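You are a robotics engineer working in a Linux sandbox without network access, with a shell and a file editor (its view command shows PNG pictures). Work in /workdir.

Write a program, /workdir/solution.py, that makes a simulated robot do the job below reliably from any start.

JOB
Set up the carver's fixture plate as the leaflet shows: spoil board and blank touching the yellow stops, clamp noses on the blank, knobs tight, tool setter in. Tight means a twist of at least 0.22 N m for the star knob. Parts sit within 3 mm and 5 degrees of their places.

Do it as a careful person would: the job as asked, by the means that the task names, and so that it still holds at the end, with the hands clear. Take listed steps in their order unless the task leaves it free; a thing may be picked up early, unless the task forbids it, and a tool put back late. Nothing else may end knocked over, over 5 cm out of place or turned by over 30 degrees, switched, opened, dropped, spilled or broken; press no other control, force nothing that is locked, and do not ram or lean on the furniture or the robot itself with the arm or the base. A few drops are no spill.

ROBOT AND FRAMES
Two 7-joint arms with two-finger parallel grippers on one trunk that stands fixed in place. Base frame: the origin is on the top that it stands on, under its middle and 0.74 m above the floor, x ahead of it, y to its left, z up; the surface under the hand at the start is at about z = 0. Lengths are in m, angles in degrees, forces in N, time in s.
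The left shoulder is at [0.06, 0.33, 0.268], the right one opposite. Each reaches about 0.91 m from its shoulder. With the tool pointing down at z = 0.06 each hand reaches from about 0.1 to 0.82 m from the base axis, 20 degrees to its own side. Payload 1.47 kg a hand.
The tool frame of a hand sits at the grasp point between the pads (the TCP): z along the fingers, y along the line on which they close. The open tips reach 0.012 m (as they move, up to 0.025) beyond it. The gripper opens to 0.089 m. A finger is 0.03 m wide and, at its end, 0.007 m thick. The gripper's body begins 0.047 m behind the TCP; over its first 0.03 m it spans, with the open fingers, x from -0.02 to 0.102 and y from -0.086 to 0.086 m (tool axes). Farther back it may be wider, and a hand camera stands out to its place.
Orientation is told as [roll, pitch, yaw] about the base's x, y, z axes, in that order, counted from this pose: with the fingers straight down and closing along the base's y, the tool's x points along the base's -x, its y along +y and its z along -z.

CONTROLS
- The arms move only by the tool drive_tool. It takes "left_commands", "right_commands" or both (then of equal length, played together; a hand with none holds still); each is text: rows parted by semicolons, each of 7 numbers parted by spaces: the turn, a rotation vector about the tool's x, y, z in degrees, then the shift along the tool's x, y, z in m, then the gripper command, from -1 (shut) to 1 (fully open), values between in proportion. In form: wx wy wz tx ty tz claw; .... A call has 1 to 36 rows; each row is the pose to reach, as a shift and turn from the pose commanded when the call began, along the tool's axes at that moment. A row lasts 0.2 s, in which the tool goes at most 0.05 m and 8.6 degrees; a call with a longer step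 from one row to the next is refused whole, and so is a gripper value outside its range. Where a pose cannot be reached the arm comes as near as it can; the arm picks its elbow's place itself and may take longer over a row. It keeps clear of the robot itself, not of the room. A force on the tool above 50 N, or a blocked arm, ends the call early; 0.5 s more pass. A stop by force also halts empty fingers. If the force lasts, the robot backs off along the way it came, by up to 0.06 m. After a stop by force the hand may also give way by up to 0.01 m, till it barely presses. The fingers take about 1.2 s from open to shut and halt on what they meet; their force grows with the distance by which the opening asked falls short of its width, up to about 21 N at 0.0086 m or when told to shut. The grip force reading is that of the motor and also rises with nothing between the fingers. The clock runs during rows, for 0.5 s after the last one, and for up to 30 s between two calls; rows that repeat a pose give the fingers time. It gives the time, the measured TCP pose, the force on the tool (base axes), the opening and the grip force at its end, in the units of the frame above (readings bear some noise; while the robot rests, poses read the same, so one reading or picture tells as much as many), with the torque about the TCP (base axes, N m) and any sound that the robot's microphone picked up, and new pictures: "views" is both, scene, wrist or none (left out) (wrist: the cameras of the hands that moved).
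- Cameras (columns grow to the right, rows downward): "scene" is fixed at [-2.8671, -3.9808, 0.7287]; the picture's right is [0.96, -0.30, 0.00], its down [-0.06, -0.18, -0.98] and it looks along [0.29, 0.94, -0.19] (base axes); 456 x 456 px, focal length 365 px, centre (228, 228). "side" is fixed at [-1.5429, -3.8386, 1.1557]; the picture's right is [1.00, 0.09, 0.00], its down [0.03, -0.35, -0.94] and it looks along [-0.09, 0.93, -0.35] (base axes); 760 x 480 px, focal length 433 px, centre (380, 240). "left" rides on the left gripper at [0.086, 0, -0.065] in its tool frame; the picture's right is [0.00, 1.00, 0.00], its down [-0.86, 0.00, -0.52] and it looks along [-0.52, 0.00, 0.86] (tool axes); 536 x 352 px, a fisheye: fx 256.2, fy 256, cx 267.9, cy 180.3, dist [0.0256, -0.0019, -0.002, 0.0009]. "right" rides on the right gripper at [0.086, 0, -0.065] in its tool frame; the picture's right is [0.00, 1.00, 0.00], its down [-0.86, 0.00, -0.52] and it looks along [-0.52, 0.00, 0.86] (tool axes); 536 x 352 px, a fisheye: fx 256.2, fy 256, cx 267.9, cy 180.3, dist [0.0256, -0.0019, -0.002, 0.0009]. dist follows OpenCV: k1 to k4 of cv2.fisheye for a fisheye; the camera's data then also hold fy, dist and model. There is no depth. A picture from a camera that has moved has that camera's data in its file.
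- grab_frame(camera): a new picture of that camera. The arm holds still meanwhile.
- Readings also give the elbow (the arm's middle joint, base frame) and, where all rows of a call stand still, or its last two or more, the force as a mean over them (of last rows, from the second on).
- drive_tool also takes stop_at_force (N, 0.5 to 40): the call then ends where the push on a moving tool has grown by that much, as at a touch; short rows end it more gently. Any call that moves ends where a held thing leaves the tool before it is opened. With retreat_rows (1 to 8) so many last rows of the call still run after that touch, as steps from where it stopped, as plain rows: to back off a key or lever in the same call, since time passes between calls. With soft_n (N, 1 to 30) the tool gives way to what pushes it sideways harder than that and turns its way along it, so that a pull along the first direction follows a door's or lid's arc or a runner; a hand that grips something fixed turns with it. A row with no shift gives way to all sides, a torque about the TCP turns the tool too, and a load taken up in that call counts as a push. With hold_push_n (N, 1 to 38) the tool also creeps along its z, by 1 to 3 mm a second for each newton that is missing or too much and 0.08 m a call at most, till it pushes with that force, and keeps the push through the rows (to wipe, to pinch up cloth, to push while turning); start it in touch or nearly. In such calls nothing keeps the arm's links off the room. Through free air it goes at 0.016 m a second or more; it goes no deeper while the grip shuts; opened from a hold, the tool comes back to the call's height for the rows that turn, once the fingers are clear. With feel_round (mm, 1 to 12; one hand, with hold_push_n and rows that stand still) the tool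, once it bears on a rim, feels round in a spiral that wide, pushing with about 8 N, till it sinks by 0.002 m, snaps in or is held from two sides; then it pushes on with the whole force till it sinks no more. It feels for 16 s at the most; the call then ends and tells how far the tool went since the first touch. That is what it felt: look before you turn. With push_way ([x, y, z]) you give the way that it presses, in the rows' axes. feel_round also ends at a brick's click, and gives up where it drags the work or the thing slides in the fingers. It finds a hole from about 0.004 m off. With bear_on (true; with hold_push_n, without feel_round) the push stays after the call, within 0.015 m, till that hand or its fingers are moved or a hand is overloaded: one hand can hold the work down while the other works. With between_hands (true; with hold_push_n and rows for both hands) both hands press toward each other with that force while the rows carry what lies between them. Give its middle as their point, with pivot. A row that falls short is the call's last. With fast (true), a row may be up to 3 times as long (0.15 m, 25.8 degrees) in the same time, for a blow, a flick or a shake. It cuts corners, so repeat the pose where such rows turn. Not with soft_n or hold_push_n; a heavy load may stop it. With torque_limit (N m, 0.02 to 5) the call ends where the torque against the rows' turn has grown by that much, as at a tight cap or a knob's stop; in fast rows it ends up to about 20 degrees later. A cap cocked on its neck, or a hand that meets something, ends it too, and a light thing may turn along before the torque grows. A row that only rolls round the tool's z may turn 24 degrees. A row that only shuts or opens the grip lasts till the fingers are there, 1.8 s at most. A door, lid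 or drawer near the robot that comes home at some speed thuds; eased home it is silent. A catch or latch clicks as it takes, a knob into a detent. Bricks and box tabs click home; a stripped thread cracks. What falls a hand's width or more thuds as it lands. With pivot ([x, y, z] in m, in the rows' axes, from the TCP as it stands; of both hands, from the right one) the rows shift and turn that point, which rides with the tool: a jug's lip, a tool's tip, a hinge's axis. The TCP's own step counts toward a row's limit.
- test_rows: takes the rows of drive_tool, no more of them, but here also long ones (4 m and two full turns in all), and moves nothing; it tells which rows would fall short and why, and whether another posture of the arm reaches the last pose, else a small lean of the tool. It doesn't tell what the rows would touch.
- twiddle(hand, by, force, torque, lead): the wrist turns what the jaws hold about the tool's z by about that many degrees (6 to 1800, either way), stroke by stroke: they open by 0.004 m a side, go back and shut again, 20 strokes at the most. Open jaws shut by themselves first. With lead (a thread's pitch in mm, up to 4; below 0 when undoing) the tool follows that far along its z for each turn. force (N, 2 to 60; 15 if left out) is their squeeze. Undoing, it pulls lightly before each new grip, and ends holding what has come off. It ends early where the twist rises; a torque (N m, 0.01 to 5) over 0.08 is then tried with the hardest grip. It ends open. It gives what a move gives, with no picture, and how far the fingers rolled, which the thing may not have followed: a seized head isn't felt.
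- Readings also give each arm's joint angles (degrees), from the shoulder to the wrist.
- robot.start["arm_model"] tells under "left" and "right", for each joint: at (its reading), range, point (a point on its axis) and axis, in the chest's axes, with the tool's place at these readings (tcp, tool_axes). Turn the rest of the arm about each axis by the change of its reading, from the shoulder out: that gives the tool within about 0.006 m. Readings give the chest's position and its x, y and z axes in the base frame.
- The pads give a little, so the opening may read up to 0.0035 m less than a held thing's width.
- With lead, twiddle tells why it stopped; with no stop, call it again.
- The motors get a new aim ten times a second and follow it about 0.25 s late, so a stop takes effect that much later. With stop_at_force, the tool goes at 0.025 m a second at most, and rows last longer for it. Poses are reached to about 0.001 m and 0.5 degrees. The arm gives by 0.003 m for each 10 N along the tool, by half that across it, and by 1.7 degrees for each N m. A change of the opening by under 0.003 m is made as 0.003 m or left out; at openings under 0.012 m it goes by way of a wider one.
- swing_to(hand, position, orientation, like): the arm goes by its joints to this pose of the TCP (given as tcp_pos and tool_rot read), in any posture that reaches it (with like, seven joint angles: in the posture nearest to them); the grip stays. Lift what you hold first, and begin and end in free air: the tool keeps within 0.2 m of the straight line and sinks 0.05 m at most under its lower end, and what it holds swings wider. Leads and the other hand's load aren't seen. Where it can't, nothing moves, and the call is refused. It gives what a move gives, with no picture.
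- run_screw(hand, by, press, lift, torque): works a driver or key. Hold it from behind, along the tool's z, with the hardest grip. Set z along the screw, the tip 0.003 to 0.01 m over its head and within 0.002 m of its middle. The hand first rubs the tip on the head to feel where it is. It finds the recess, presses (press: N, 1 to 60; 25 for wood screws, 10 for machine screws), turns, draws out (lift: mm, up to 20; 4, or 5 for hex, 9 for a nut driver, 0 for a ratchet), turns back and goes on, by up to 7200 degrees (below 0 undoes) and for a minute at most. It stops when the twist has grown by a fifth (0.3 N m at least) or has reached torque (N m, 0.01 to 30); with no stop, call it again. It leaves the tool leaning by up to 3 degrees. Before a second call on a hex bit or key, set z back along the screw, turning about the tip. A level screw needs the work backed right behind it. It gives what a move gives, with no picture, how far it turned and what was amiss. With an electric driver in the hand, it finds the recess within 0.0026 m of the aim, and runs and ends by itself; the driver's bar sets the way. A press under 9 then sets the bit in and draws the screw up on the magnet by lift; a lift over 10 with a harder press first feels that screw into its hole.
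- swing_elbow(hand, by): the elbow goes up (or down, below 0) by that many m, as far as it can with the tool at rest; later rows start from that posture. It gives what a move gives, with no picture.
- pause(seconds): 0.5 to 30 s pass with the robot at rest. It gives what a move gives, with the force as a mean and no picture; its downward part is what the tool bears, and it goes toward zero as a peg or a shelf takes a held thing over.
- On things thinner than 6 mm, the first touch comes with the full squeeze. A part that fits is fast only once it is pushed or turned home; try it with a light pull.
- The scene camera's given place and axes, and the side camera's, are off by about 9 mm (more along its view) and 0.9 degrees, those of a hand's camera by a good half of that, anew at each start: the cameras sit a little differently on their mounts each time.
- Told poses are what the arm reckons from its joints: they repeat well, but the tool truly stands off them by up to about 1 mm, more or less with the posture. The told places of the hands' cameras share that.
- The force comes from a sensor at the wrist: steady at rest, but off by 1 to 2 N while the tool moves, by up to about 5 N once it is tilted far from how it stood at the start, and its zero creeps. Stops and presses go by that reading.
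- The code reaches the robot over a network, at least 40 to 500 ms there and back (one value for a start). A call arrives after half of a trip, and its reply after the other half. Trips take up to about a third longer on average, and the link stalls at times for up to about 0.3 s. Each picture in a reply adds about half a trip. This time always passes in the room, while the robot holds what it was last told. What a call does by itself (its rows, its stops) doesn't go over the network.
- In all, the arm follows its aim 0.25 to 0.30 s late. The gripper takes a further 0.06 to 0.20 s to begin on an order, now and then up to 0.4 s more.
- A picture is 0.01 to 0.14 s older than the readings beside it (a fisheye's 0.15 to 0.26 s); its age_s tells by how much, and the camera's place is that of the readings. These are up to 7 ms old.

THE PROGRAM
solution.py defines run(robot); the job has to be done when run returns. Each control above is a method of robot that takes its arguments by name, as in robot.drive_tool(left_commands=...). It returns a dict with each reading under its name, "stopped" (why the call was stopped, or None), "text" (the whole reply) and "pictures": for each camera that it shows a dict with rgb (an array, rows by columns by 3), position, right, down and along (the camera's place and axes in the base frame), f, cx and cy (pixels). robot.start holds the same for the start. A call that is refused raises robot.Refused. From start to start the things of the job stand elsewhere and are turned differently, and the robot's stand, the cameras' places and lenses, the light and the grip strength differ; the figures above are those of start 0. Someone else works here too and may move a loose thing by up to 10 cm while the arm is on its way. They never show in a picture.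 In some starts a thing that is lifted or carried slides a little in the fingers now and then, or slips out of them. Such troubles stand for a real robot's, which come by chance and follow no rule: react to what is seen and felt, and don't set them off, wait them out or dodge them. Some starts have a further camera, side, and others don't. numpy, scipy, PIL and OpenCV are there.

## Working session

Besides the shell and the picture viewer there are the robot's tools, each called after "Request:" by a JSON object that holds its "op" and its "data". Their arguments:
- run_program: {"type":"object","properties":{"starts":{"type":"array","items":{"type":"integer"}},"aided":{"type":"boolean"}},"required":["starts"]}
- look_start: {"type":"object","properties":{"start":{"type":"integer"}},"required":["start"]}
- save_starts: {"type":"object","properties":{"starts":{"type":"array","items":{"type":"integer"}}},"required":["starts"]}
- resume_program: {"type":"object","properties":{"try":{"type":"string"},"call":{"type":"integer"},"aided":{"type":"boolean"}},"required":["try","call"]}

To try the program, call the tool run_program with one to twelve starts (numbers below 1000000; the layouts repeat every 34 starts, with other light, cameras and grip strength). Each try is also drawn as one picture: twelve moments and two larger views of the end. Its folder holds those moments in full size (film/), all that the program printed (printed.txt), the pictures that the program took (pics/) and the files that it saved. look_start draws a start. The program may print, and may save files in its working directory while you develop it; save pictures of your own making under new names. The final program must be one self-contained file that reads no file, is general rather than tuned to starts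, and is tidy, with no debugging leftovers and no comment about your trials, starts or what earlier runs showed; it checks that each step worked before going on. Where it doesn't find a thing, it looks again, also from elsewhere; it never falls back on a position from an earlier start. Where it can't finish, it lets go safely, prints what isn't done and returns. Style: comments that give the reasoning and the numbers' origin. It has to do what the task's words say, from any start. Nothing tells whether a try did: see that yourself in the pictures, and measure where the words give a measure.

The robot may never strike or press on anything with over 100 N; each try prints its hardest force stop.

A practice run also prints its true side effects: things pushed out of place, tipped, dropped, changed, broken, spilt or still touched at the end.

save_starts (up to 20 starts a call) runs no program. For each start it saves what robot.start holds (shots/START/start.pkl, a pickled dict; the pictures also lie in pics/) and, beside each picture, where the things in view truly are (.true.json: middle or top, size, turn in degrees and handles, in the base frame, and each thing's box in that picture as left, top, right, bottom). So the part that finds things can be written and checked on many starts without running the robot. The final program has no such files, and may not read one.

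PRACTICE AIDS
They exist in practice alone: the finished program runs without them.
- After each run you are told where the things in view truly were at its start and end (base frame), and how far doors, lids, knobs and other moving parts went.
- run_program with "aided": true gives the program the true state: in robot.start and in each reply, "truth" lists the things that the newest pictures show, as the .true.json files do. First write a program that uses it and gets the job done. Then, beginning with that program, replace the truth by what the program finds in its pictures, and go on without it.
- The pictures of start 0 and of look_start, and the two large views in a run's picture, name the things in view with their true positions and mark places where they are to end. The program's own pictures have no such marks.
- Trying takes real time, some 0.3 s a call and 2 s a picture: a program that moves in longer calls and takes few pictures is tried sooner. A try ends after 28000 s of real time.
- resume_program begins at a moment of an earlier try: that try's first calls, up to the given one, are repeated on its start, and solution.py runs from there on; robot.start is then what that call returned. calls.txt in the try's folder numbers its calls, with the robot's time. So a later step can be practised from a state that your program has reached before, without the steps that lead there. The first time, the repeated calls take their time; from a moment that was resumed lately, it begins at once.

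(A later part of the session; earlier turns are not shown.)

```bash
cd /workdir && cat src/a_parts.py; cat t77.py t78.py
```

```text
"""Set up the carver's fixture plate in the leaflet's order.

Stops, spoil board, blank, heel posts, clamps, knobs and tool setter are found with the hand
cameras by fitting their outlines, carried by whichever arm has room, and seated by touch.
Lengths are in m and angles in degrees unless a name says otherwise; poses are 4 x 4 matrices.
"""
import collections
import copy
import functools
import itertools

import cv2
import numpy as np
from numpy.linalg import inv, norm
from scipy.ndimage import maximum_filter1d
from scipy.optimize import least_squares
from scipy.sparse.csgraph import dijkstra
from scipy.spatial import ConvexHull
from scipy.spatial.distance import cdist
from scipy.spatial.transform import Rotation

# ------------------------------------------------------------------------------------ geometry

X, Y, Z = np.eye(3)


class Trouble(Exception):
    """A step did not work out; the message says why."""


def pose(rotation=np.eye(3), position=(0, 0, 0)):
    T = np.eye(4)
    T[:3, :3], T[:3, 3] = rotation, position
    return T


def shift(position):
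    return pose(position=position)


def turn(axis, degrees):
    return pose(Rotation.from_rotvec(np.multiply(axis, degrees), degrees=True).as_matrix())


def apply(T, points):
    return np.asarray(points) @ T[:3, :3].T + T[:3, 3]


def unit(v):
    return v / (norm(v, axis=-1, keepdims=True) + 1e-12)


def angle(u, v):
    return np.degrees(np.arccos(np.clip(unit(u) @ unit(v), -1, 1)))


def rotation_between(A, B):
    """Rotation vector (radians, base axes) that takes pose A's axes to pose B's."""
    return Rotation.from_matrix(B[:3, :3] @ A[:3, :3].T).as_rotvec()


def blend(A, B, share):
    R = Rotation.from_rotvec(share * rotation_between(A, B)).as_matrix() @ A[:3, :3]
    return pose(R, A[:3, 3] + share * (B[:3, 3] - A[:3, 3]))


def ramp(value, low, high):
    return np.clip((value - low) / (high - low), 0, 1)


def disc(radius):
    return cv2.getStructuringElement(cv2.MORPH_ELLIPSE, (2 * radius + 1,) * 2)


def lathe(*profile):
    """Corners of a convex turned body, from (radius, height) pairs."""
    a = np.radians(np.arange(0, 360, 15))
    return np.vstack([np.c_[r * np.cos(a), r * np.sin(a), np.full(len(a), z)] for r, z in profile])


def box(low, high):
    return np.array(list(itertools.product(*zip(low, high))))


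def slab(length, width, height):
    return box((-length / 2, -width / 2, 0), (length / 2, width / 2, height))


def beyond(corners, points):
    """How far points lie outside a convex body as seen from above, below zero inside."""
    sides = ConvexHull(corners[:, :2]).equations
    return (points[..., :2] @ sides[:, :2].T + sides[:, 2]).max(-1)


def skin(pieces, spacing=0.004):
    """Points that cover the surfaces of convex pieces, for clearance checks."""
    points = []
    for piece in pieces:
        for a, b, c in piece[ConvexHull(piece).simplices]:
            n = int(max(norm(b - a), norm(c - a), norm(c - b)) / spacing) + 1
            i, j = np.triu_indices(n + 1)
            points.append(a + np.outer(i / n, b - a) + np.outer((j - i) / n, c - a))
    points = np.vstack(points)
    return points[np.unique(np.round(points / spacing * 1.3), axis=0, return_index=True)[1]]


# ------------------------------------------------------------------------------- the kit's parts
# All sizes are those of the kit, measured from close views with a calibrated hand camera.
# A part's frame has its origin in the middle of its underside and z up as it is fitted.

class Shape:
    """A kind of part.

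    pieces: convex bodies in its colour;
    marks: bodies in another colour, each with the side from which it hides the pieces;
    rests: (turn, yaws, rarity) for each way it can lie on a level top;
    pinches: (closing axis, width, point to hold, how far the tips may pass below that point);
    spin: the turn about z after which it looks the same again;
    reversed: the turn that stands the pieces on their heads in the same place, which only the marks give away.
    """

    def __init__(self, name, pieces, rests, pinches=(), spin=360, marks=(), count=1):
        self.name, self.pieces, self.rests, self.pinches = name, pieces, rests, pinches
        self.spin, self.marks, self.count, self.kind = spin, marks, count, self
        self.corners = np.vstack(list(pieces) + [corners for corners, _ in marks])
        self.height = self.corners[:, 2].max()
        self.middle = Z * self.height / 2
        self.radius = norm(self.corners - self.middle, axis=1).max()
        self.skin = skin(pieces)
        self.reversed = shift((pieces[0][:, 2].min() + pieces[0][:, 2].max()) * Z) @ UPSIDE_DOWN

    def looking(self, pieces):
        """The same kind of part with another outline."""
        other = copy.copy(self)
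        other.pieces, other.marks = pieces, ()
        return other

    def lowest(self, T):
        return apply(T, self.corners)[:, 2].min()

    def resting(self, turned, xy, level):
        """The pose with the given turn, its middle over xy and its lowest point on level."""
        return shift([*(np.asarray(xy[:2]) - apply(turned, self.middle)[:2]), level - self.lowest(turned)]) @ turned


UPRIGHT, UPSIDE_DOWN, ON_SIDE, ON_END = np.eye(4), turn(X, 180), turn(X, 90), turn(Y, -90)
ROUND = 15
ROUND_RESTS = [(UPRIGHT, [0], 0), (ON_END, range(0, 360, 20), 0.03), (UPSIDE_DOWN, [0], 0.1)]
FLAT_RESTS = [(UPRIGHT, range(0, 180, 10), 0)]
SPIGOT = 0.013


def pin_shape(name, radius, height):
    """The tips end 6 mm above the head's shoulder, and so above the plate; lying, it can also be held endwise."""
    pieces = [lathe((0.0033, 0), (0.0045, 0.002), (0.0045, SPIGOT)), lathe((radius, SPIGOT), (radius, height))]
    pinches = [(Y, 2 * radius, 0.029 * Z, 0.01), (Z, height, height / 2 * Z, 0.006)]
    return Shape(name, pieces, ROUND_RESTS, pinches, ROUND, count=3)


def board_shape(name, thickness):
    """Held 25 mm off the middle, the fingers come down between the studs and the stops."""
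    pinches = [(Y, 0.056, np.array([x, 0, thickness / 2]), 0.003)
               for x in (0, -0.025, 0.025, -0.05, 0.05, -0.075, 0.075)]
    return Shape(name, [slab(0.18, 0.056, thickness)], FLAT_RESTS, pinches, 180)


STOP = pin_shape("yellow stop", 0.008, 0.036)
POST = pin_shape("red heel post", 0.011, 0.041)
SPOIL = board_shape("spoil board", 0.010)
BLANK = board_shape("blank", 0.018)
BLOCK = Shape("post block", [slab(0.17, 0.096, 0.02)], FLAT_RESTS)

# The clamp's x points to its bevelled nose; the hole lies off the middle, toward the nose.
CLAMP_HOLE = np.array([0.009, 0, 0])
CLAMP = Shape(
    "strap clamp",
    [np.array([(x, y, z) for y in (-0.012, 0.012)
               for x, z in ((0.041, 0), (0.041, 0.003), (0.028, 0.01), (-0.041, 0.01), (-0.041, 0))])],
    [(UPRIGHT, range(0, 360, 12), 0), (ON_END, range(0, 360, 30), 0.1),
     (ON_SIDE, range(0, 360, 12), 0.2), (inv(ON_SIDE), range(0, 360, 12), 0.2)],
    [(axis, width, np.array([x, 0, 0.005]), 0.003)
     for x in (0.009, -0.008, 0.021, -0.028) for axis, width in ((Y, 0.024), (Z, 0.01))]
    + [(X, 0.082, 0.005 * Z, 0.004)],
    marks=[(lathe((0.0045, 0.01)) + CLAMP_HOLE, Z), (lathe((0.0045, 0)) + CLAMP_HOLE, -Z)], count=3)

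# Six lobes round a core, on a brass hub. The first lobe lies on x, so pads along y meet two each.
# Toppled, it stands on one lobe or two, or leans at 52 degrees on two and the hub.
KNOB = Shape(
    "star knob",
    [lathe((0.0145, 0.011), (0.0145, 0.023))]
    + [apply(turn(Z, a), lathe((0.005, 0.011), (0.005, 0.023))[::2] + 0.0125 * X) for a in range(0, 360, 60)],
    [(UPRIGHT, range(0, 60, 15), 0), (UPSIDE_DOWN, range(0, 60, 15), 0.1)]
    + [(toppled, range(0, 360, 20), 0.1) for toppled in (ON_END, ON_SIDE, turn(X, 52))],
    [(Y, 0.032, 0.017 * Z, 0.008), (Z, 0.023, 0.0115 * Z, 0.008)], 60,
    [(lathe((0.008, 0), (0.008, 0.011)), 0 * Z)], count=3)

SETTER = Shape("tool setter", [lathe((0.016, 0), (0.016, 0.027))],
               [(UPRIGHT, [0], 0), (ON_END, range(0, 360, 20), 0.1), (UPSIDE_DOWN, [0], 0.1)],
               [(Y, 0.032, 0.02 * Z, 0.007)], ROUND, [(lathe((0.0095, 0.027), (0.0095, 0.031)), Z)])

PINS, BOARDS, WOODS = (STOP, POST), (SPOIL, BLANK), (SPOIL, BLANK, BLOCK)
COLOURS = [(STOP,), (POST,), WOODS, (CLAMP,), (KNOB,), (SETTER,)]
SHAPES = sum(COLOURS, ())

# The plate's frame has its origin on the top face, under the blank's middle, with x toward the
# leaflet and y toward the end stop, as the leaflet's view from above has it.
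PLATE_TOP = 0.018
PLATE_BODY = box((-0.11, -0.145, -PLATE_TOP), (0.11, 0.145, 0))
STOP_HOLES = [(0, 0.0982), (0.0362, 0.05), (0.0362, -0.05)]
# A pin can shift this far off its hole's axis before it bears on the wall.
PLAY = 0.0008
POST_HOLES = [(0.088, 0), (-0.088, 0.048), (-0.088, -0.048)]
POCKET, POCKET_DEPTH = (0.07, -0.108), 0.008
SUNK = {STOP: SPIGOT, POST: SPIGOT, SETTER: POCKET_DEPTH}
STACK = SPOIL.height + BLANK.height
STUDS = [(0.05, 0), (-0.05, 0.048), (-0.05, -0.048)]
STUD_HEIGHT = 0.045
STUD_BODIES = [lathe((0.004, 0), (0.004, STUD_HEIGHT)) + (*xy, 0) for xy in STUDS]
PLAIN_HOLES = [(0.088, 0.1), (0.088, 0.05), (0.088, -0.05), (-0.04, 0.125), (-0.04, -0.125),
               (-0.088, 0.1), (-0.088, 0), (-0.088, -0.1)]
# Circles to sight on: (middle, outer radius, the part whose colour it has).
DARK = "dark hole"
RINGS = ([(xy, 0.012, STOP) for xy in STOP_HOLES] + [(xy, 0.012, POST) for xy in POST_HOLES]
         + [(POCKET, 0.0233, SETTER)])
CIRCLES = RINGS + [(xy, 0.0049, DARK) for xy in PLAIN_HOLES]

# The leaflet leans back on a stand, at 60 degrees; its frame has its origin in the middle of its foot.
LEAFLET_BODY = np.array([(x, y, z) for y in (-0.21, 0.21) for x, z in ((0, 0), (0.15, 0.265), (0.193, 0))])
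LEAFLET_FACES = np.vstack([np.unique(ConvexHull(LEAFLET_BODY).equations.round(6), axis=0), (0, 0, 1, -0.265)])

# The robot's fixed parts as balls (x, y, z, radius): the mast's foot and bracket, its pole, which
# leans back by 1 in 4, and its head; then the column under a shoulder, from the shoulder's foot.
MAST = np.array([(0, 0, 0.02, 0.055), (0, 0, 0.07, 0.045), (0.04, 0, 0.1, 0.037), (-0.05, 0, 0.1, 0.04)]
                + [(0.03 - z / 4, 0, z, 0.025) for z in np.arange(0.13, 0.77, 0.03)] + [(-0.16, 0, 0.82, 0.07)])
COLUMN = np.array([(0, 0, 0.01, 0.068)] + [(0, 0, z, 0.057) for z in np.arange(0.05, 0.24, 0.045)])
COLUMN_BODIES = [lathe((0.066, 0), (0.066, 0.014)), lathe((0.052, 0), (0.052, 0.3))]

# ------------------------------------------------------------------------------------- the hand

FULL_OPENING = 0.089
FINGER_WIDTH = 0.03
PAD_HALF_WIDTH = FINGER_WIDTH / 2 + 0.001
NO_LOAD = np.zeros((0, 3))
# The tool's axes at zero roll, pitch and yaw, and the camera's nominal mount, both as specified.
TOOL_DOWN = pose(np.diag([-1.0, 1, -1]))
CAMERA_MOUNT = pose(np.array([Y, unit(np.array([-0.856, 0, -0.517])), unit(np.array([-0.517, 0, 0.856]))]).T,
                    (0.086, 0, -0.065))


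def tip_reach(opening):
    """How far the tips stand beyond the TCP: they swing on links of 55 mm (from touching a top)."""
    return np.sqrt(0.055 ** 2 - ((opening - 0.017) / 2) ** 2) - 0.0296


def hand_boxes(opening):
    """The gripper as (low, high) boxes in its tool frame, sized from the other hand's pictures."""
    w, tip = opening / 2, tip_reach(opening)
    finger = [((-PAD_HALF_WIDTH, w, tip - 0.04), (PAD_HALF_WIDTH, w + 0.007, tip)),
              ((-0.009, w, tip - 0.042), (0.009, w + 0.0135, tip - 0.007)),
              ((-0.015, w - 0.004, tip - 0.058), (0.015, w + 0.025, tip - 0.04)),
              ((-0.015, 0.02, tip - 0.1), (0.015, min(w + 0.05, 0.087), tip - 0.058))]
    mirrored = [((a[0], -b[1], a[2]), (b[0], -a[1], b[2])) for a, b in finger]
    body = [((-0.024, -0.054, -0.08), (0.034, 0.054, -0.047)),
            ((-0.036, -0.054, -0.17), (0.038, 0.054, -0.08)),
            ((-0.057, -0.02, -0.125), (-0.03, 0.02, -0.078)),
            ((0.035, -0.01, -0.127), (0.08, 0.01, -0.088)),
            ((0.074, -0.016, -0.1), (0.11, 0.016, -0.062)),
            ((-0.046, -0.046, -0.29), (0.046, 0.046, -0.17))]
    return np.array(finger + mirrored + body)


def hand_corners(opening):
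    return np.vstack([box(low, high) for low, high in hand_boxes(opening)])


@functools.cache
def hand_skin(*openings):
    """Points all over the hand, with its fingers at each of the openings."""
    fingers = [box(*size) for opening in openings for size in hand_boxes(opening)[:8]]
    return np.vstack([skin(fingers, 0.004), skin([box(*size) for size in hand_boxes(0)[8:]], 0.009),
                      *(hand_corners(opening) for opening in openings)])


@functools.cache
def hand_shell(opening):
    """A coarser skin, for keeping the hand off the walls and the leaflet."""
    return np.vstack([skin([box(*size) for size in hand_boxes(opening)[:-1]], 0.025), hand_corners(opening)[:-8]])


def tool_pose(position, yaw, pitch=0):
    return shift(position) @ turn(Z, yaw) @ turn(Y, pitch) @ TOOL_DOWN
# planner on parts shoved 5-9 cm from their start places (pins topple); only places near tall things are planned
from t63 import *
import copy as _c
CACHE={}
def make(seed):
    rng=np.random.default_rng(seed);s=int(rng.integers(34))
    shape=[STOP,STOP,STOP,POST,POST,POST,CLAMP,CLAMP,CLAMP,KNOB,KNOB,KNOB,SETTER,SPOIL,BLANK][rng.integers(15)]
    if s not in CACHE:CACHE[s]=true_bench(s)
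    b=_c.copy(CACHE[s]);b.parts=[_c.copy(p) for p in b.parts]
    for p in b.parts:p.picked=[]
    j=Job.__new__(Job);j.bench=b;b.inspect=lambda p:None;j.drag=lambda p,w,m:setattr(p,'T',shift(m)@p.T)
    if not b.loose(shape):return None
    p=b.loose(shape)[rng.integers(len(b.loose(shape)))]
    n=[i for i,st in enumerate(STEPS) if st.shape is shape][-1]
    for sh,place in STEPS[:n]:
        c=[q for q in b.loose(sh) if q is not p]
        if c:c[0].place=place;c[0].T=b.plate@place
    R=b.relief(p)
    for _ in range(30):
        a=rng.uniform(0,360);xy=p.middle+apply(turn(Z,a),X*rng.uniform(.05,.09))
        rest=turn(Z,rng.uniform(0,360))@ON_END if shape in PINS else turn(Z,rng.normal(0,15))@pose(p.T[:3,:3])
        T=shape.resting(rest,xy,0);pts=apply(T,shape.skin)
        if R.height[R.cells(pts)].max()==0 and b.room.gap(pts).min()>0 and ball_gap(pts,b.uprights).min()>0 and pts[:,0].min()>-.03:break
    else:return None
    p.T=T;j.part=p
    return s,b,j,STEPS[n],p
if __name__=='__main__':
  for seed in (range(int(sys.argv[1]),int(sys.argv[2])) if len(sys.argv)==3 else map(int,sys.argv[1:])):
    m=make(seed)
    if m is None:continue
    s,b,j,step,p=m
    tall=min(b.room.gap(p.middle[None])[0],ball_gap(p.middle[None],b.uprights)[0])
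    d=f'{seed} s{s} {p.shape.name} l{p.lean:.0f} {p.middle.round(3)} ax{np.degrees(np.arctan2(*p.T[1::-1,2*(p.lean>45)])):.0f} tall {tall:.3f} wall {min(b.room.front-p.middle[0],b.room.left-p.middle[1]):.3f}'
    if tall>.1 and p.shape not in BOARDS:print('far',d);continue
    out=[];t0=time.time()
    ok=solve(b,j,step,out)
    print('ok ' if ok else 'BAD',d,' '.join(out),f'{time.time()-t0:.0f}s',flush=True)
# feasibility: how close can shut fingertips get to the dead cases, for any hand attitude
from t77 import *
def hand_free(b,tools,opening=0):
    sh=carry(np.array(tools),hand_shell(opening))
    g=[b.room.gap(sh).min(1)-CLOSE_AIR]+[a.chain.guard_gap(sh).min(1)-GUARD_AIR for a in b.arms]+[ball_gap(sh,b.uprights).min(1)-CLOSE_AIR]
    return np.min(g,0)>0
def shoves(b,part,along,leans):
    body=apply(part.T,part.shape.skin);floor,top=body[:,2].min(),body[:,2].max()
    side=np.cross(Z,along);out=[]
    for yaw,(tilt,roll) in itertools.product(range(0,360,30),leans):
        T=tool_pose((0,0,0),yaw,tilt)@turn(X,roll)
        if angle(T[:3,2],-Z)>63:continue
        pts=apply(T,hand_skin(0));dz=floor+.002-pts[:,2].min();pts=pts+dz*Z
        low=pts[pts[:,2]<top+.002];tip=low[low[:,2]<floor+.006]
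        if (low@along).max()-(tip@along).max()>.4*(top-floor):continue
        lead=tip[tip@along>(tip@along).max()-.002].mean(0)
        for off in np.array([0,-1,1])*np.ptp(body@side)*.4:
            pos=dz*Z+along*((body@along).min()-.004-(low@along).max())+side*((part.middle-lead)@side+off)
            out.append((shift(pos)@T,(yaw,tilt,roll,round(off*1000))))
    return out
if __name__=='__main__':
  for seed in map(int,sys.argv[1:]):
    s,b,j,step,p=make(seed);t0=time.time()
    others=b.relief(without=p);body=apply(p.T,p.shape.skin);res=[]
    for heading in range(0,360,30):
        along=apply(turn(Z,heading),X);found=None
        for distance in (.03,.06,.09,.12):
            path=[shift(share*distance*along) for share in np.linspace(0,1,7)]
            gaps=bare(b,others,carry(np.array(path),body),body[:,2].min()+.002).min(1)
            if gaps[1:].min()<min(gaps[0],.005) or gaps[-1]<.002:break
            after=list(grasps(p.shape,path[-1]@p.T,(0,*TILTS)))
            if any(ways(b.arms,[g.tool for g in after],[g.width for g in after],others,[.008])):found=distance;break
        if not found:continue
        c=shoves(b,p,along,list(itertools.product((0,-30,-15,15,30,45,60),(0,-20,20,-40,40))))
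        c=list(itertools.compress(c,hand_free(b,[t for t,_ in c])))
        w=ways(b.arms,[t for t,_ in c],[0]*len(c),others,[0]) if c else []
        ok=[(min(x.cost for x in some),k) for (t,k),some in zip(c,w) if some]
        res.append(f'h{heading} d{found} n{len(c)}/{len(ok)} {min(ok)[1]}' if ok else f'h{heading}:{len(c)}')
    print(seed,p.shape.name,p.middle.round(3),f'{time.time()-t0:.0f}s',' | '.join(res),flush=True)
```

```bash
cd /workdir && export OMP_NUM_THREADS=1 && cat t63.py lib.py x_drag.py x_drop.py t75.py; cat /tmp/bad.txt; (timeout 280 python3 t78.py 70 171 242 245 251 300 309 321 460 476 478 506 619 > /tmp/o1.txt &  timeout 280 python3 t78.py 643 667 689 695 772 782 830 862 866 922 943 986 > /tmp/o2.txt; wait); cat /tmp/o1.txt /tmp/o2.txt
```

```text
from lib import *
Part.certain=True
import lib;lib.dev=lambda *a:None
def setup(s,shape,k=0):
    b=true_bench(s);j=Job.__new__(Job);j.bench=b;j.part=None;b.inspect=lambda p:None;j.drag=lambda p,w,m:setattr(p,'T',shift(m)@p.T)
    n=[i for i,st in enumerate(STEPS) if st.shape is shape][k]
    for sh,place in STEPS[:n]:
        if b.loose(sh):p=b.loose(sh)[0];p.place=place;p.T=b.plate@place
    return b,j,STEPS[n]
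def solve(b,j,step,out):
    for k in range(8):
        try:p,way,g,direct=j.choose(step)
        except Trouble as e:
            p=j.part
            if 'dragged' in str(e):out.append(f'DRAG');continue
            out.append(f'!!{p.middle.round(3)}l{p.lean:.0f}');return False
        b.arm=way.arm;tilt=angle(way.tool[:3,2],-Z);j.part=p
        out.append(f"{p.shape.name.split()[-1][:3]}{way.arm.side[0].upper()}{'' if tilt<2 else round(tilt)}{'' if direct else '>'}{'' if way.cost<2 else f'({way.cost:.1f})'}")
        if direct:return True
        R=b.relief(p);w=next(w for t in attitudes(p.shape,p.T) if (w:=plan_delivery(way.arm,p.shape,g,lay_bys(b,p,t),R)))
        p.picked.append(p.T);p.T=w.tool@g.held;f=p.shape.lowest(p.T);p.T=shift(-f*Z)@p.T;out[-1]+=f'f{f*1000:.0f}'*int(f>.001)+(f'{p.middle[:2].round(2)}l{p.lean:.0f},{p.T[2,:3].round(1)}' if os.environ.get('V') else '')
    return False
if __name__=='__main__':
  rests={STOP:[ON_END,ON_END,UPSIDE_DOWN],POST:[ON_END,ON_END,UPSIDE_DOWN],CLAMP:[UPSIDE_DOWN,UPSIDE_DOWN,ON_SIDE],KNOB:[UPSIDE_DOWN,turn(X,52),ON_SIDE,ON_END],SETTER:[ON_END,UPSIDE_DOWN]}
  for seed in (range(int(sys.argv[1]),int(sys.argv[2])) if len(sys.argv)==3 else map(int,sys.argv[1:])):
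    rng=np.random.default_rng(seed);s=int(rng.integers(34));shape=list(rests)[seed%5]
    b,j,step=setup(s,shape,shape.count-1)
    if not b.loose(shape):continue
    p=b.loose(shape)[0];home=p.middle;R=b.relief(p)
    for q in b.loose(shape)[1:]:b.parts.remove(q)
    rest=rests[shape][rng.integers(len(rests[shape]))]
    for _ in range(200):
        xy=(home+(b.plate[:3,3]-home)*rng.uniform(0,1)**3)[:2]+rng.normal(0,.04,2)
        T=shape.resting(turn(Z,rng.uniform(0,360))@rest,xy,0);pts=apply(T,shape.skin)
        h=R.height[R.cells(pts)]/2000
        if np.ptp(h)<.001 and b.room.gap(pts).min()>0 and ball_gap(pts,b.uprights).min()>0 and pts[:,0].min()>-.03:break
    p.T=shift(h.max()*Z)@T;j.part=p
    out=[];t0=time.time();d=f'{seed} s{s} {shape.name} l{p.lean:.0f} {p.middle.round(3)}'
    ok=solve(b,j,step,out)
    print('ok ' if ok else 'BAD',d,' '.join(out),f'{time.time()-t0:.0f}s',flush=True)
import glob,pickle,time,sys,os
SRC=os.environ.get('SRC','/workdir/src')
exec(compile('\n'.join(open(f).read() for f in sorted(glob.glob(SRC+'/[a-z]_*.py'))),'/tmp/all.py','exec'))
open('/tmp/all.py','w').write('\n'.join(open(f).read() for f in sorted(glob.glob(SRC+'/[a-z]_*.py'))))
np.set_printoptions(precision=4,suppress=True,linewidth=170)
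def load(run):
    log=pickle.load(open(glob.glob(f'/workdir/runs/{run}/log.pkl')[0],'rb'))
    for _,_,r in log:
        if isinstance(r,dict):
            for p in r['pictures'].values(): p['rgb']=cv2.imdecode(np.frombuffer(p['rgb'],np.uint8),1)
    return log
class Fake:
    """kinematic stand-in: moves as told, no pictures"""
    class Refused(Exception):pass
    def __init__(s,start): s.start=start
NAMES={'yellow stop':STOP,'red heel post':POST,'blue strap clamp':CLAMP,'spoil board':SPOIL,'thick carving blank':BLANK,'green tool setter':SETTER,'star knob':KNOB,'drilled post block':BLOCK}
def bench_of(log):
    """Bench calibrated from a log's first pictures; returns it and the index after calibration"""
    b=Bench(Fake(log[0][2]));b.overviews=[a.view() for a in b.arms];b.plate=find_plate(b.overviews)
    pics=[(i,next(iter(r['pictures']))) for i,(n,kw,r) in enumerate(log) if i and isinstance(r,dict) and r['pictures']]
    while b.plate is None:
        b.overviews.append(view_at(b,log,pics.pop(0)[0]));b.plate=find_plate(b.overviews[-1:])
    b.measure_room();b.rms=[]
    for k in range(2):
        vs=[view_at(b,log,pics.pop(0)[0]) for _ in range(4)];a=b.arm
        a.mount,a.plate,e=calibrate(vs,b.plate);b.set_plate(a.plate);b.rms.append(e)
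        for v in b.overviews+vs:
            if v.side==a.side:v.set_mount(a.mount)
        b.overviews+=vs
    b.measure_room()
    return b,[i for i,_ in pics]
def view_at(b,log,i):
    r=log[i][2];a=[a for a in b.arms if a.side in r['pictures']][0]
    for x in b.arms:x.read(r)
    b.arm=a;a.picture=a.view
    if a.plate is not None:b.set_plate(a.plate)
    return b.look()
def truth_of(log,upto=None):
    T={}
    for _,_,r in log[:upto]:
        if isinstance(r,dict):
            for t in r.get('truth',[]):T[t['name'],tuple(t['centre'])]=t
    return list(T.values())
def draw(v,parts,sc=2,dim=True):
    im=v.rgb[...,::-1].copy()
    if dim: im[~v.clear]=im[~v.clear]//2
    im=cv2.resize(im,None,fx=sc,fy=sc,interpolation=cv2.INTER_CUBIC)
    for p in parts:
        _,uv,_=v.outline(p.shape,p.T)
        for u in uv[::2]:cv2.circle(im,tuple(np.round((u+.5)*sc-.5).astype(int)),0,(255,0,255),-1)
    return np.ascontiguousarray(im[::-1,::-1])
def sheet(path,ims,cols):
    h=max(i.shape[0] for i in ims);w=max(i.shape[1] for i in ims)
    ims=[np.pad(i,((0,h-i.shape[0]),(0,w-i.shape[1]),(0,0))) for i in ims]
    while len(ims)%cols: ims.append(ims[0]*0)
    cv2.imwrite(path,np.vstack([np.hstack(ims[i:i+cols]) for i in range(0,len(ims),cols)]))
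def compare(p,T):
    c=[t for t in T if NAMES.get(t['name']) is p.shape]
    if not c:return f'{p.shape.name:14s} {p.middle} no truth'
    t=min(c,key=lambda t:norm(p.middle-t['centre']))
    per={CLAMP:360,KNOB:60,SPOIL:180,BLANK:180,BLOCK:180}.get(p.shape)
    dy=((np.degrees(np.arctan2(p.T[1,0],p.T[0,0]))-t['yaw']-90*(p.shape is CLAMP)+per/2)%per-per/2) if per else 0
    return f"{p.shape.name:14s} {p.middle[:2].round(3)} err {np.round((p.middle-t['centre'])*1000,1)} dyaw {dy:.1f} lean {p.lean:.0f}/{t['tilt']} misfit {p.misfit:.2f} range {p.range:.2f} n{len(p.views)}"
def crop(v,shape,T,size=300,label='',mask=False):
    c=v.project(apply(T,shape.middle));r=max(np.abs(v.project(apply(T,shape.corners))-c).max()*1.25,14);sc=size/2/r
    M=np.array([[-sc,0,size/2+sc*c[0]],[0,-sc,size/2+sc*c[1]]])
    src=v.rgb[...,::-1] if not mask else cv2.cvtColor((v.mask(shape)*255).astype(np.uint8),cv2.COLOR_GRAY2BGR)
    im=cv2.warpAffine(np.ascontiguousarray(src),M,(size,size),flags=cv2.INTER_CUBIC)
    if not mask: im=np.clip(im*(200/max(np.percentile(im,90),60)),0,255).astype(np.uint8)
    _,uv,n=v.outline(shape,T)
    if len(uv):
        o,f=v.edges(shape,uv,n,3)
        for u in uv:cv2.circle(im,tuple(np.round(M@[*u,1]).astype(int)),1,(255,0,255),-1)
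        for u in (uv+n*o[:,None])[f]:cv2.circle(im,tuple(np.round(M@[*u,1]).astype(int)),1,(0,255,0),-1)
    cv2.putText(im,label,(2,12),0,.42,(0,0,0),3);cv2.putText(im,label,(2,12),0,.42,(255,255,255),1)
    return im
def dev(*a):print(*a)
def true_bench(s):
    import cam
    d=cam.start(s);b=Bench(Fake(d));T=cam.truth(s)
    b.overviews=[a.view() for a in b.arms];b.plate=find_plate(b.overviews)
    if b.plate is None:b.plate=shift([{9:.3326,19:.28}[s],{9:.098,19:.1}[s],.018])
    b.plate=shift([.3326 if b.plate[0,3]>.31 else .28,round(b.plate[1,3]*20)/20,.018])
    b.measure_room();b.room.left=b.plate[1,3]+.6
    for t in T:
        if t['name']=='leaflet':b.room.leaflet=shift([*t['centre'][:2],0])@turn(Z,t['yaw']+90)@shift([-.0965,0,0])
    if not any(t['name']=='drilled post block' for t in T):T.append(dict(name='drilled post block',centre=[b.plate[0,3]+.12,b.plate[1,3]+.273,.01],yaw=90,tilt=0))
    for t in T:
        sh=NAMES.get(t['name'])
        if sh is None:continue
        p=Part.__new__(Part);p.shape=sh;p.held=p.place=None;p.misfit=0;p.views=[];p.picked=[]
        p.T=sh.resting(turn(Z,t['yaw']+90*(sh is CLAMP))@turn(Y,t['tilt']),t['centre'],0);b.parts.append(p)
    for a in b.arms:a.q=REST
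    return b
def saved_bench(run):
    """Bench as surveyed in a run"""
    log=pickle.load(open(f'/workdir/runs/{run}/log.pkl','rb'));st=log[0][2]
    for p in st['pictures'].values(): p['rgb']=cv2.imdecode(np.frombuffer(p['rgb'],np.uint8),1)
    d=pickle.load(open(f'/workdir/runs/{run}/bench.pkl','rb'));b=Bench(Fake(st));b.plate=d['plate'];vars(b.room).update(d['room'])
    for nm,T,m in d['parts']:
        p=Part.__new__(Part);p.shape=[s for s in SHAPES if s.name==nm][0];p.held=p.place=None;p.misfit=m;p.views=[];p.picked=[];p.T=T;b.parts.append(p)
    for a in b.arms:a.q=REST
    return b
def TRUE(p):return ''
def run(robot):
    job = Job(robot); b = job.bench
    b.get_bearings(); b.survey()
    todo = [p for p in b.parts if p.shape in PINS and p.lean > 60][:1]
    for p in todo:
        try:
            b.inspect(p)
            plan = plan_drag(b, p)
            print(p.shape.name, 'at', p.middle.round(4), p.T[:3, :3].round(2).tolist(), 'plan', plan and (plan[0].arm.side, plan[1].round(3)))
            if plan:
                job.drag(p, *plan); b.inspect(p)
                print('   now', p.middle.round(4), p.T[:3, :3].round(2).tolist(), p in b.parts)
        except Trouble as e: print(e)
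    job.fitted = []; job.stand_down()
DICE = np.random.default_rng()
DROPPED = collections.Counter()
PLAN = {STOP: 1, POST: 1, CLAMP: 3, KNOB: 3, SETTER: 2, SPOIL: 0, BLANK: 0}
_pick = Handler.pick
def pick(self, part, way, grasp):
    _pick(self, part, way, grasp)
    dev('   picked', TRUE(part))
    if DROPPED[part.shape] < PLAN[part.shape] and (part.lean < 20 or part.shape in PINS) and not getattr(self, 'just', 0) and DICE.random() < 0.8:
        DROPPED[part.shape] += 1
        self.just = 1
        arm = self.arm
        T = arm.T
        tilt = shift(0.03 * Z) @ T @ turn(Y, DICE.uniform(-25, 25)) @ turn(X, DICE.uniform(-20, 20))
        arm.move(tilt)
        arm.aim = grasp.width + 0.012
        arm.drive(line(arm.T, T @ turn(Z, 10), 0.01))
        arm.set_opening(0)
        arm.move(T)
        print('TEST DROP', part.shape.name)
        raise Trouble('test drop')
Handler.pick = pick
_finish = Job.finish
def finish(self, n):
    self.just = 0
    _finish(self, n)
Job.finish = finish
from t63 import *
b,j,step=setup(20,POST,2)
print(vars(b.room))
p=b.loose(POST)[0];p.T=POST.resting(ON_END,(0.674,0.128),0);j.part=p
print(p.T[:3,2])
out=[];t0=time.time();print(solve(b,j,step,out),out,time.time()-t0)
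p.T=POST.resting(ON_END,(0.674,0.128),0)
R=b.relief(p)
for g in grasps(POST,p.T,(0,*TILTS),True):
    sh=apply(g.tool,hand_shell(round(g.width+.006,2)))
    loc=apply(inv(b.room.leaflet),sh)
    lg=(loc @ LEAFLET_FACES[:, :3].T + LEAFLET_FACES[:, 3]).max(-1).min()
    res=[]
    for a in b.arms:
        q,w=a.chain.postures(g.tool[None])
        res.append(a.clearance(q,g.width+.006,NO_LOAD,REST,False).max() if len(q) else -1)
    print(g.width,g.tool[:3,0].round(2),g.tool[:3,2].round(2),'wall %.3f leaflet %.3f'%((b.room.front-sh[:,0]).min(),lg),np.round(res,3),R.margin(apply(g.tool,hand_skin(g.width,g.width+.006))))
70 171 187 242 245 251 253 300 309 321 460 476 478 506 619 643 667 689 695 772 782 830 862 866 922 943 986 70 red heel post [0.072 0.229 0.011] 3s h0 d0.06 n88/12 (300, 15, -40, 0) | h270:0 | h300:0 | h330 d0.06 n31/5 (300, 15, -40, -17)
171 yellow stop [0.143 0.241 0.008] 2s h0 d0.06 n65/13 (0, 15, -40, 9) | h30 d0.03 n151/5 (150, -15, 20, 14) | h60:211 | h90:256
242 yellow stop [0.146 0.324 0.008] 2s h0:0 | h30:0 | h60:0 | h90 d0.09 n16/16 (300, 0, 40, -9) | h270 d0.09 n3/3 (240, 0, 40, 9) | h300:0 | h330:0
245 strap clamp [ 0.086 -0.017  0.005] 3s h0:0 | h30:1 | h270 d0.06 n59/34 (180, 0, -20, 33) | h300 d0.06 n22/6 (270, 0, 40, 33) | h330:0
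251 strap clamp [ 0.059 -0.08   0.005] 2s h0 d0.03 n90/12 (60, 0, 0, -25) | h30 d0.06 n173/59 (60, 0, 0, 0) | h330 d0.03 n41/4 (120, -30, -20, -33)
300 star knob [ 0.117 -0.254  0.012] 3s h0 d0.03 n11/10 (330, 0, 40, 14) | h30:0 | h60:0 | h90:0 | h120 d0.03 n12/12 (300, -15, 40, -14) | h150 d0.06 n66/63 (270, -30, 20, -13) | h330 d0.03 n61/47 (210, -30, -20, 13)
309 red heel post [0.688 0.121 0.011] 2s h60 d0.03 n4/4 (240, -15, -20, 13) | h90:0 | h120:0 | h150:0 | h180:0 | h210 d0.03 n6/5 (30, -15, 20, -17)
321 star knob [ 0.142 -0.303  0.011] 2s h0:0 | h30:0 | h60:0 | h90 d0.06 n1/1 (90, 30, -40, -14) | h300 d0.06 n10/10 (270, 0, 40, 13) | h330:0
460 yellow stop [0.51  0.068 0.008] 2s h90 d0.09 n27/15 (30, 0, 0, 10) | h120:0 | h150:0 | h180:0 | h210:0 | h240:0
476 yellow stop [0.646 0.298 0.008] 1s h60:0 | h90:0 | h120:0 | h150:0
478 strap clamp [ 0.08  -0.244  0.005] 1s h30 d0.03 n10/1 (0, 0, 40, 22) | h60:0 | h90:0
506 red heel post [0.094 0.223 0.011] 5s h0 d0.06 n94/14 (120, -15, 40, 0) | h30 d0.06 n186/37 (180, -15, 40, -11) | h60 d0.03 n244/76 (180, -15, 40, 15) | h240 d0.06 n10/9 (240, 0, 40, 15) | h270:0 | h300:0 | h330 d0.03 n32/6 (120, -15, 40, -16)
619 yellow stop [0.537 0.351 0.008] 2s h30:0 | h60:0 | h90:0 | h120:0 | h150 d0.03 n4/4 (0, 0, 40, -15)
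643 yellow stop [0.546 0.103 0.008] 2s h30 d0.06 n73/3 (60, 30, 20, 0) | h60:7 | h90:0 | h120:0
667 yellow stop [ 0.032 -0.07   0.008] 2s h0:19 | h30 d0.12 n114/14 (150, -15, 0, -14) | h330:0
689 yellow stop [0.095 0.027 0.008] 4s h30:0 | h60:31 | h90 d0.06 n79/1 (60, 15, -40, -15) | h300 d0.09 n88/40 (270, 0, 20, 15)
695 yellow stop [0.627 0.036 0.008] 2s h30:0 | h60:0 | h90:0 | h120:0 | h150:0
772 yellow stop [0.064 0.238 0.008] 2s h0 d0.06 n77/36 (150, -30, 20, -14) | h240:0 | h270:0 | h300:0 | h330 d0.03 n22/5 (120, -30, 20, -15)
782 yellow stop [0.66  0.053 0.008] 2s h60:0 | h90:0 | h120:0 | h150:0
830 red heel post [0.557 0.379 0.011] 1s h30 d0.03 n42/16 (240, 0, -20, 16) | h60:0 | h90:0 | h120:0
862 star knob [ 0.117 -0.262  0.012] 2s h0 d0.03 n2/1 (330, 0, 40, 13) | h30:0 | h60:0 | h90:0 | h120 d0.06 n7/7 (300, 0, 40, -13)
866 red heel post [0.153 0.265 0.011] 5s h0:0 | h30 d0.03 n58/37 (150, -30, 0, -13) | h60 d0.06 n161/107 (180, -15, 20, -17) | h210 d0.06 n190/158 (90, -15, -20, 13) | h240 d0.03 n81/72 (90, -15, -20, 17) | h270 d0.03 n26/26 (270, 0, 40, 17) | h300:0 | h330:0
922 strap clamp [0.205 0.266 0.005] 3s h90 d0.09 n294/49 (210, -15, 0, 0) | h180:282 | h210:281 | h240 d0.06 n251/4 (150, -15, -20, -27)
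943 spoil board [0.116 0.21  0.005] 4s h0 d0.03 n122/25 (210, -15, 20, -75) | h30 d0.03 n194/45 (240, -15, 20, -61) | h270 d0.03 n14/14 (240, 0, 40, 49) | h300 d0.03 n19/3 (150, 0, 40, -71) | h330 d0.03 n90/8 (210, -15, 40, -74)
986 yellow stop [ 0.048 -0.046  0.008] 2s h0:0 | h30 d0.09 n11/1 (240, 0, 40, -9) | h300:0 | h330:0
```

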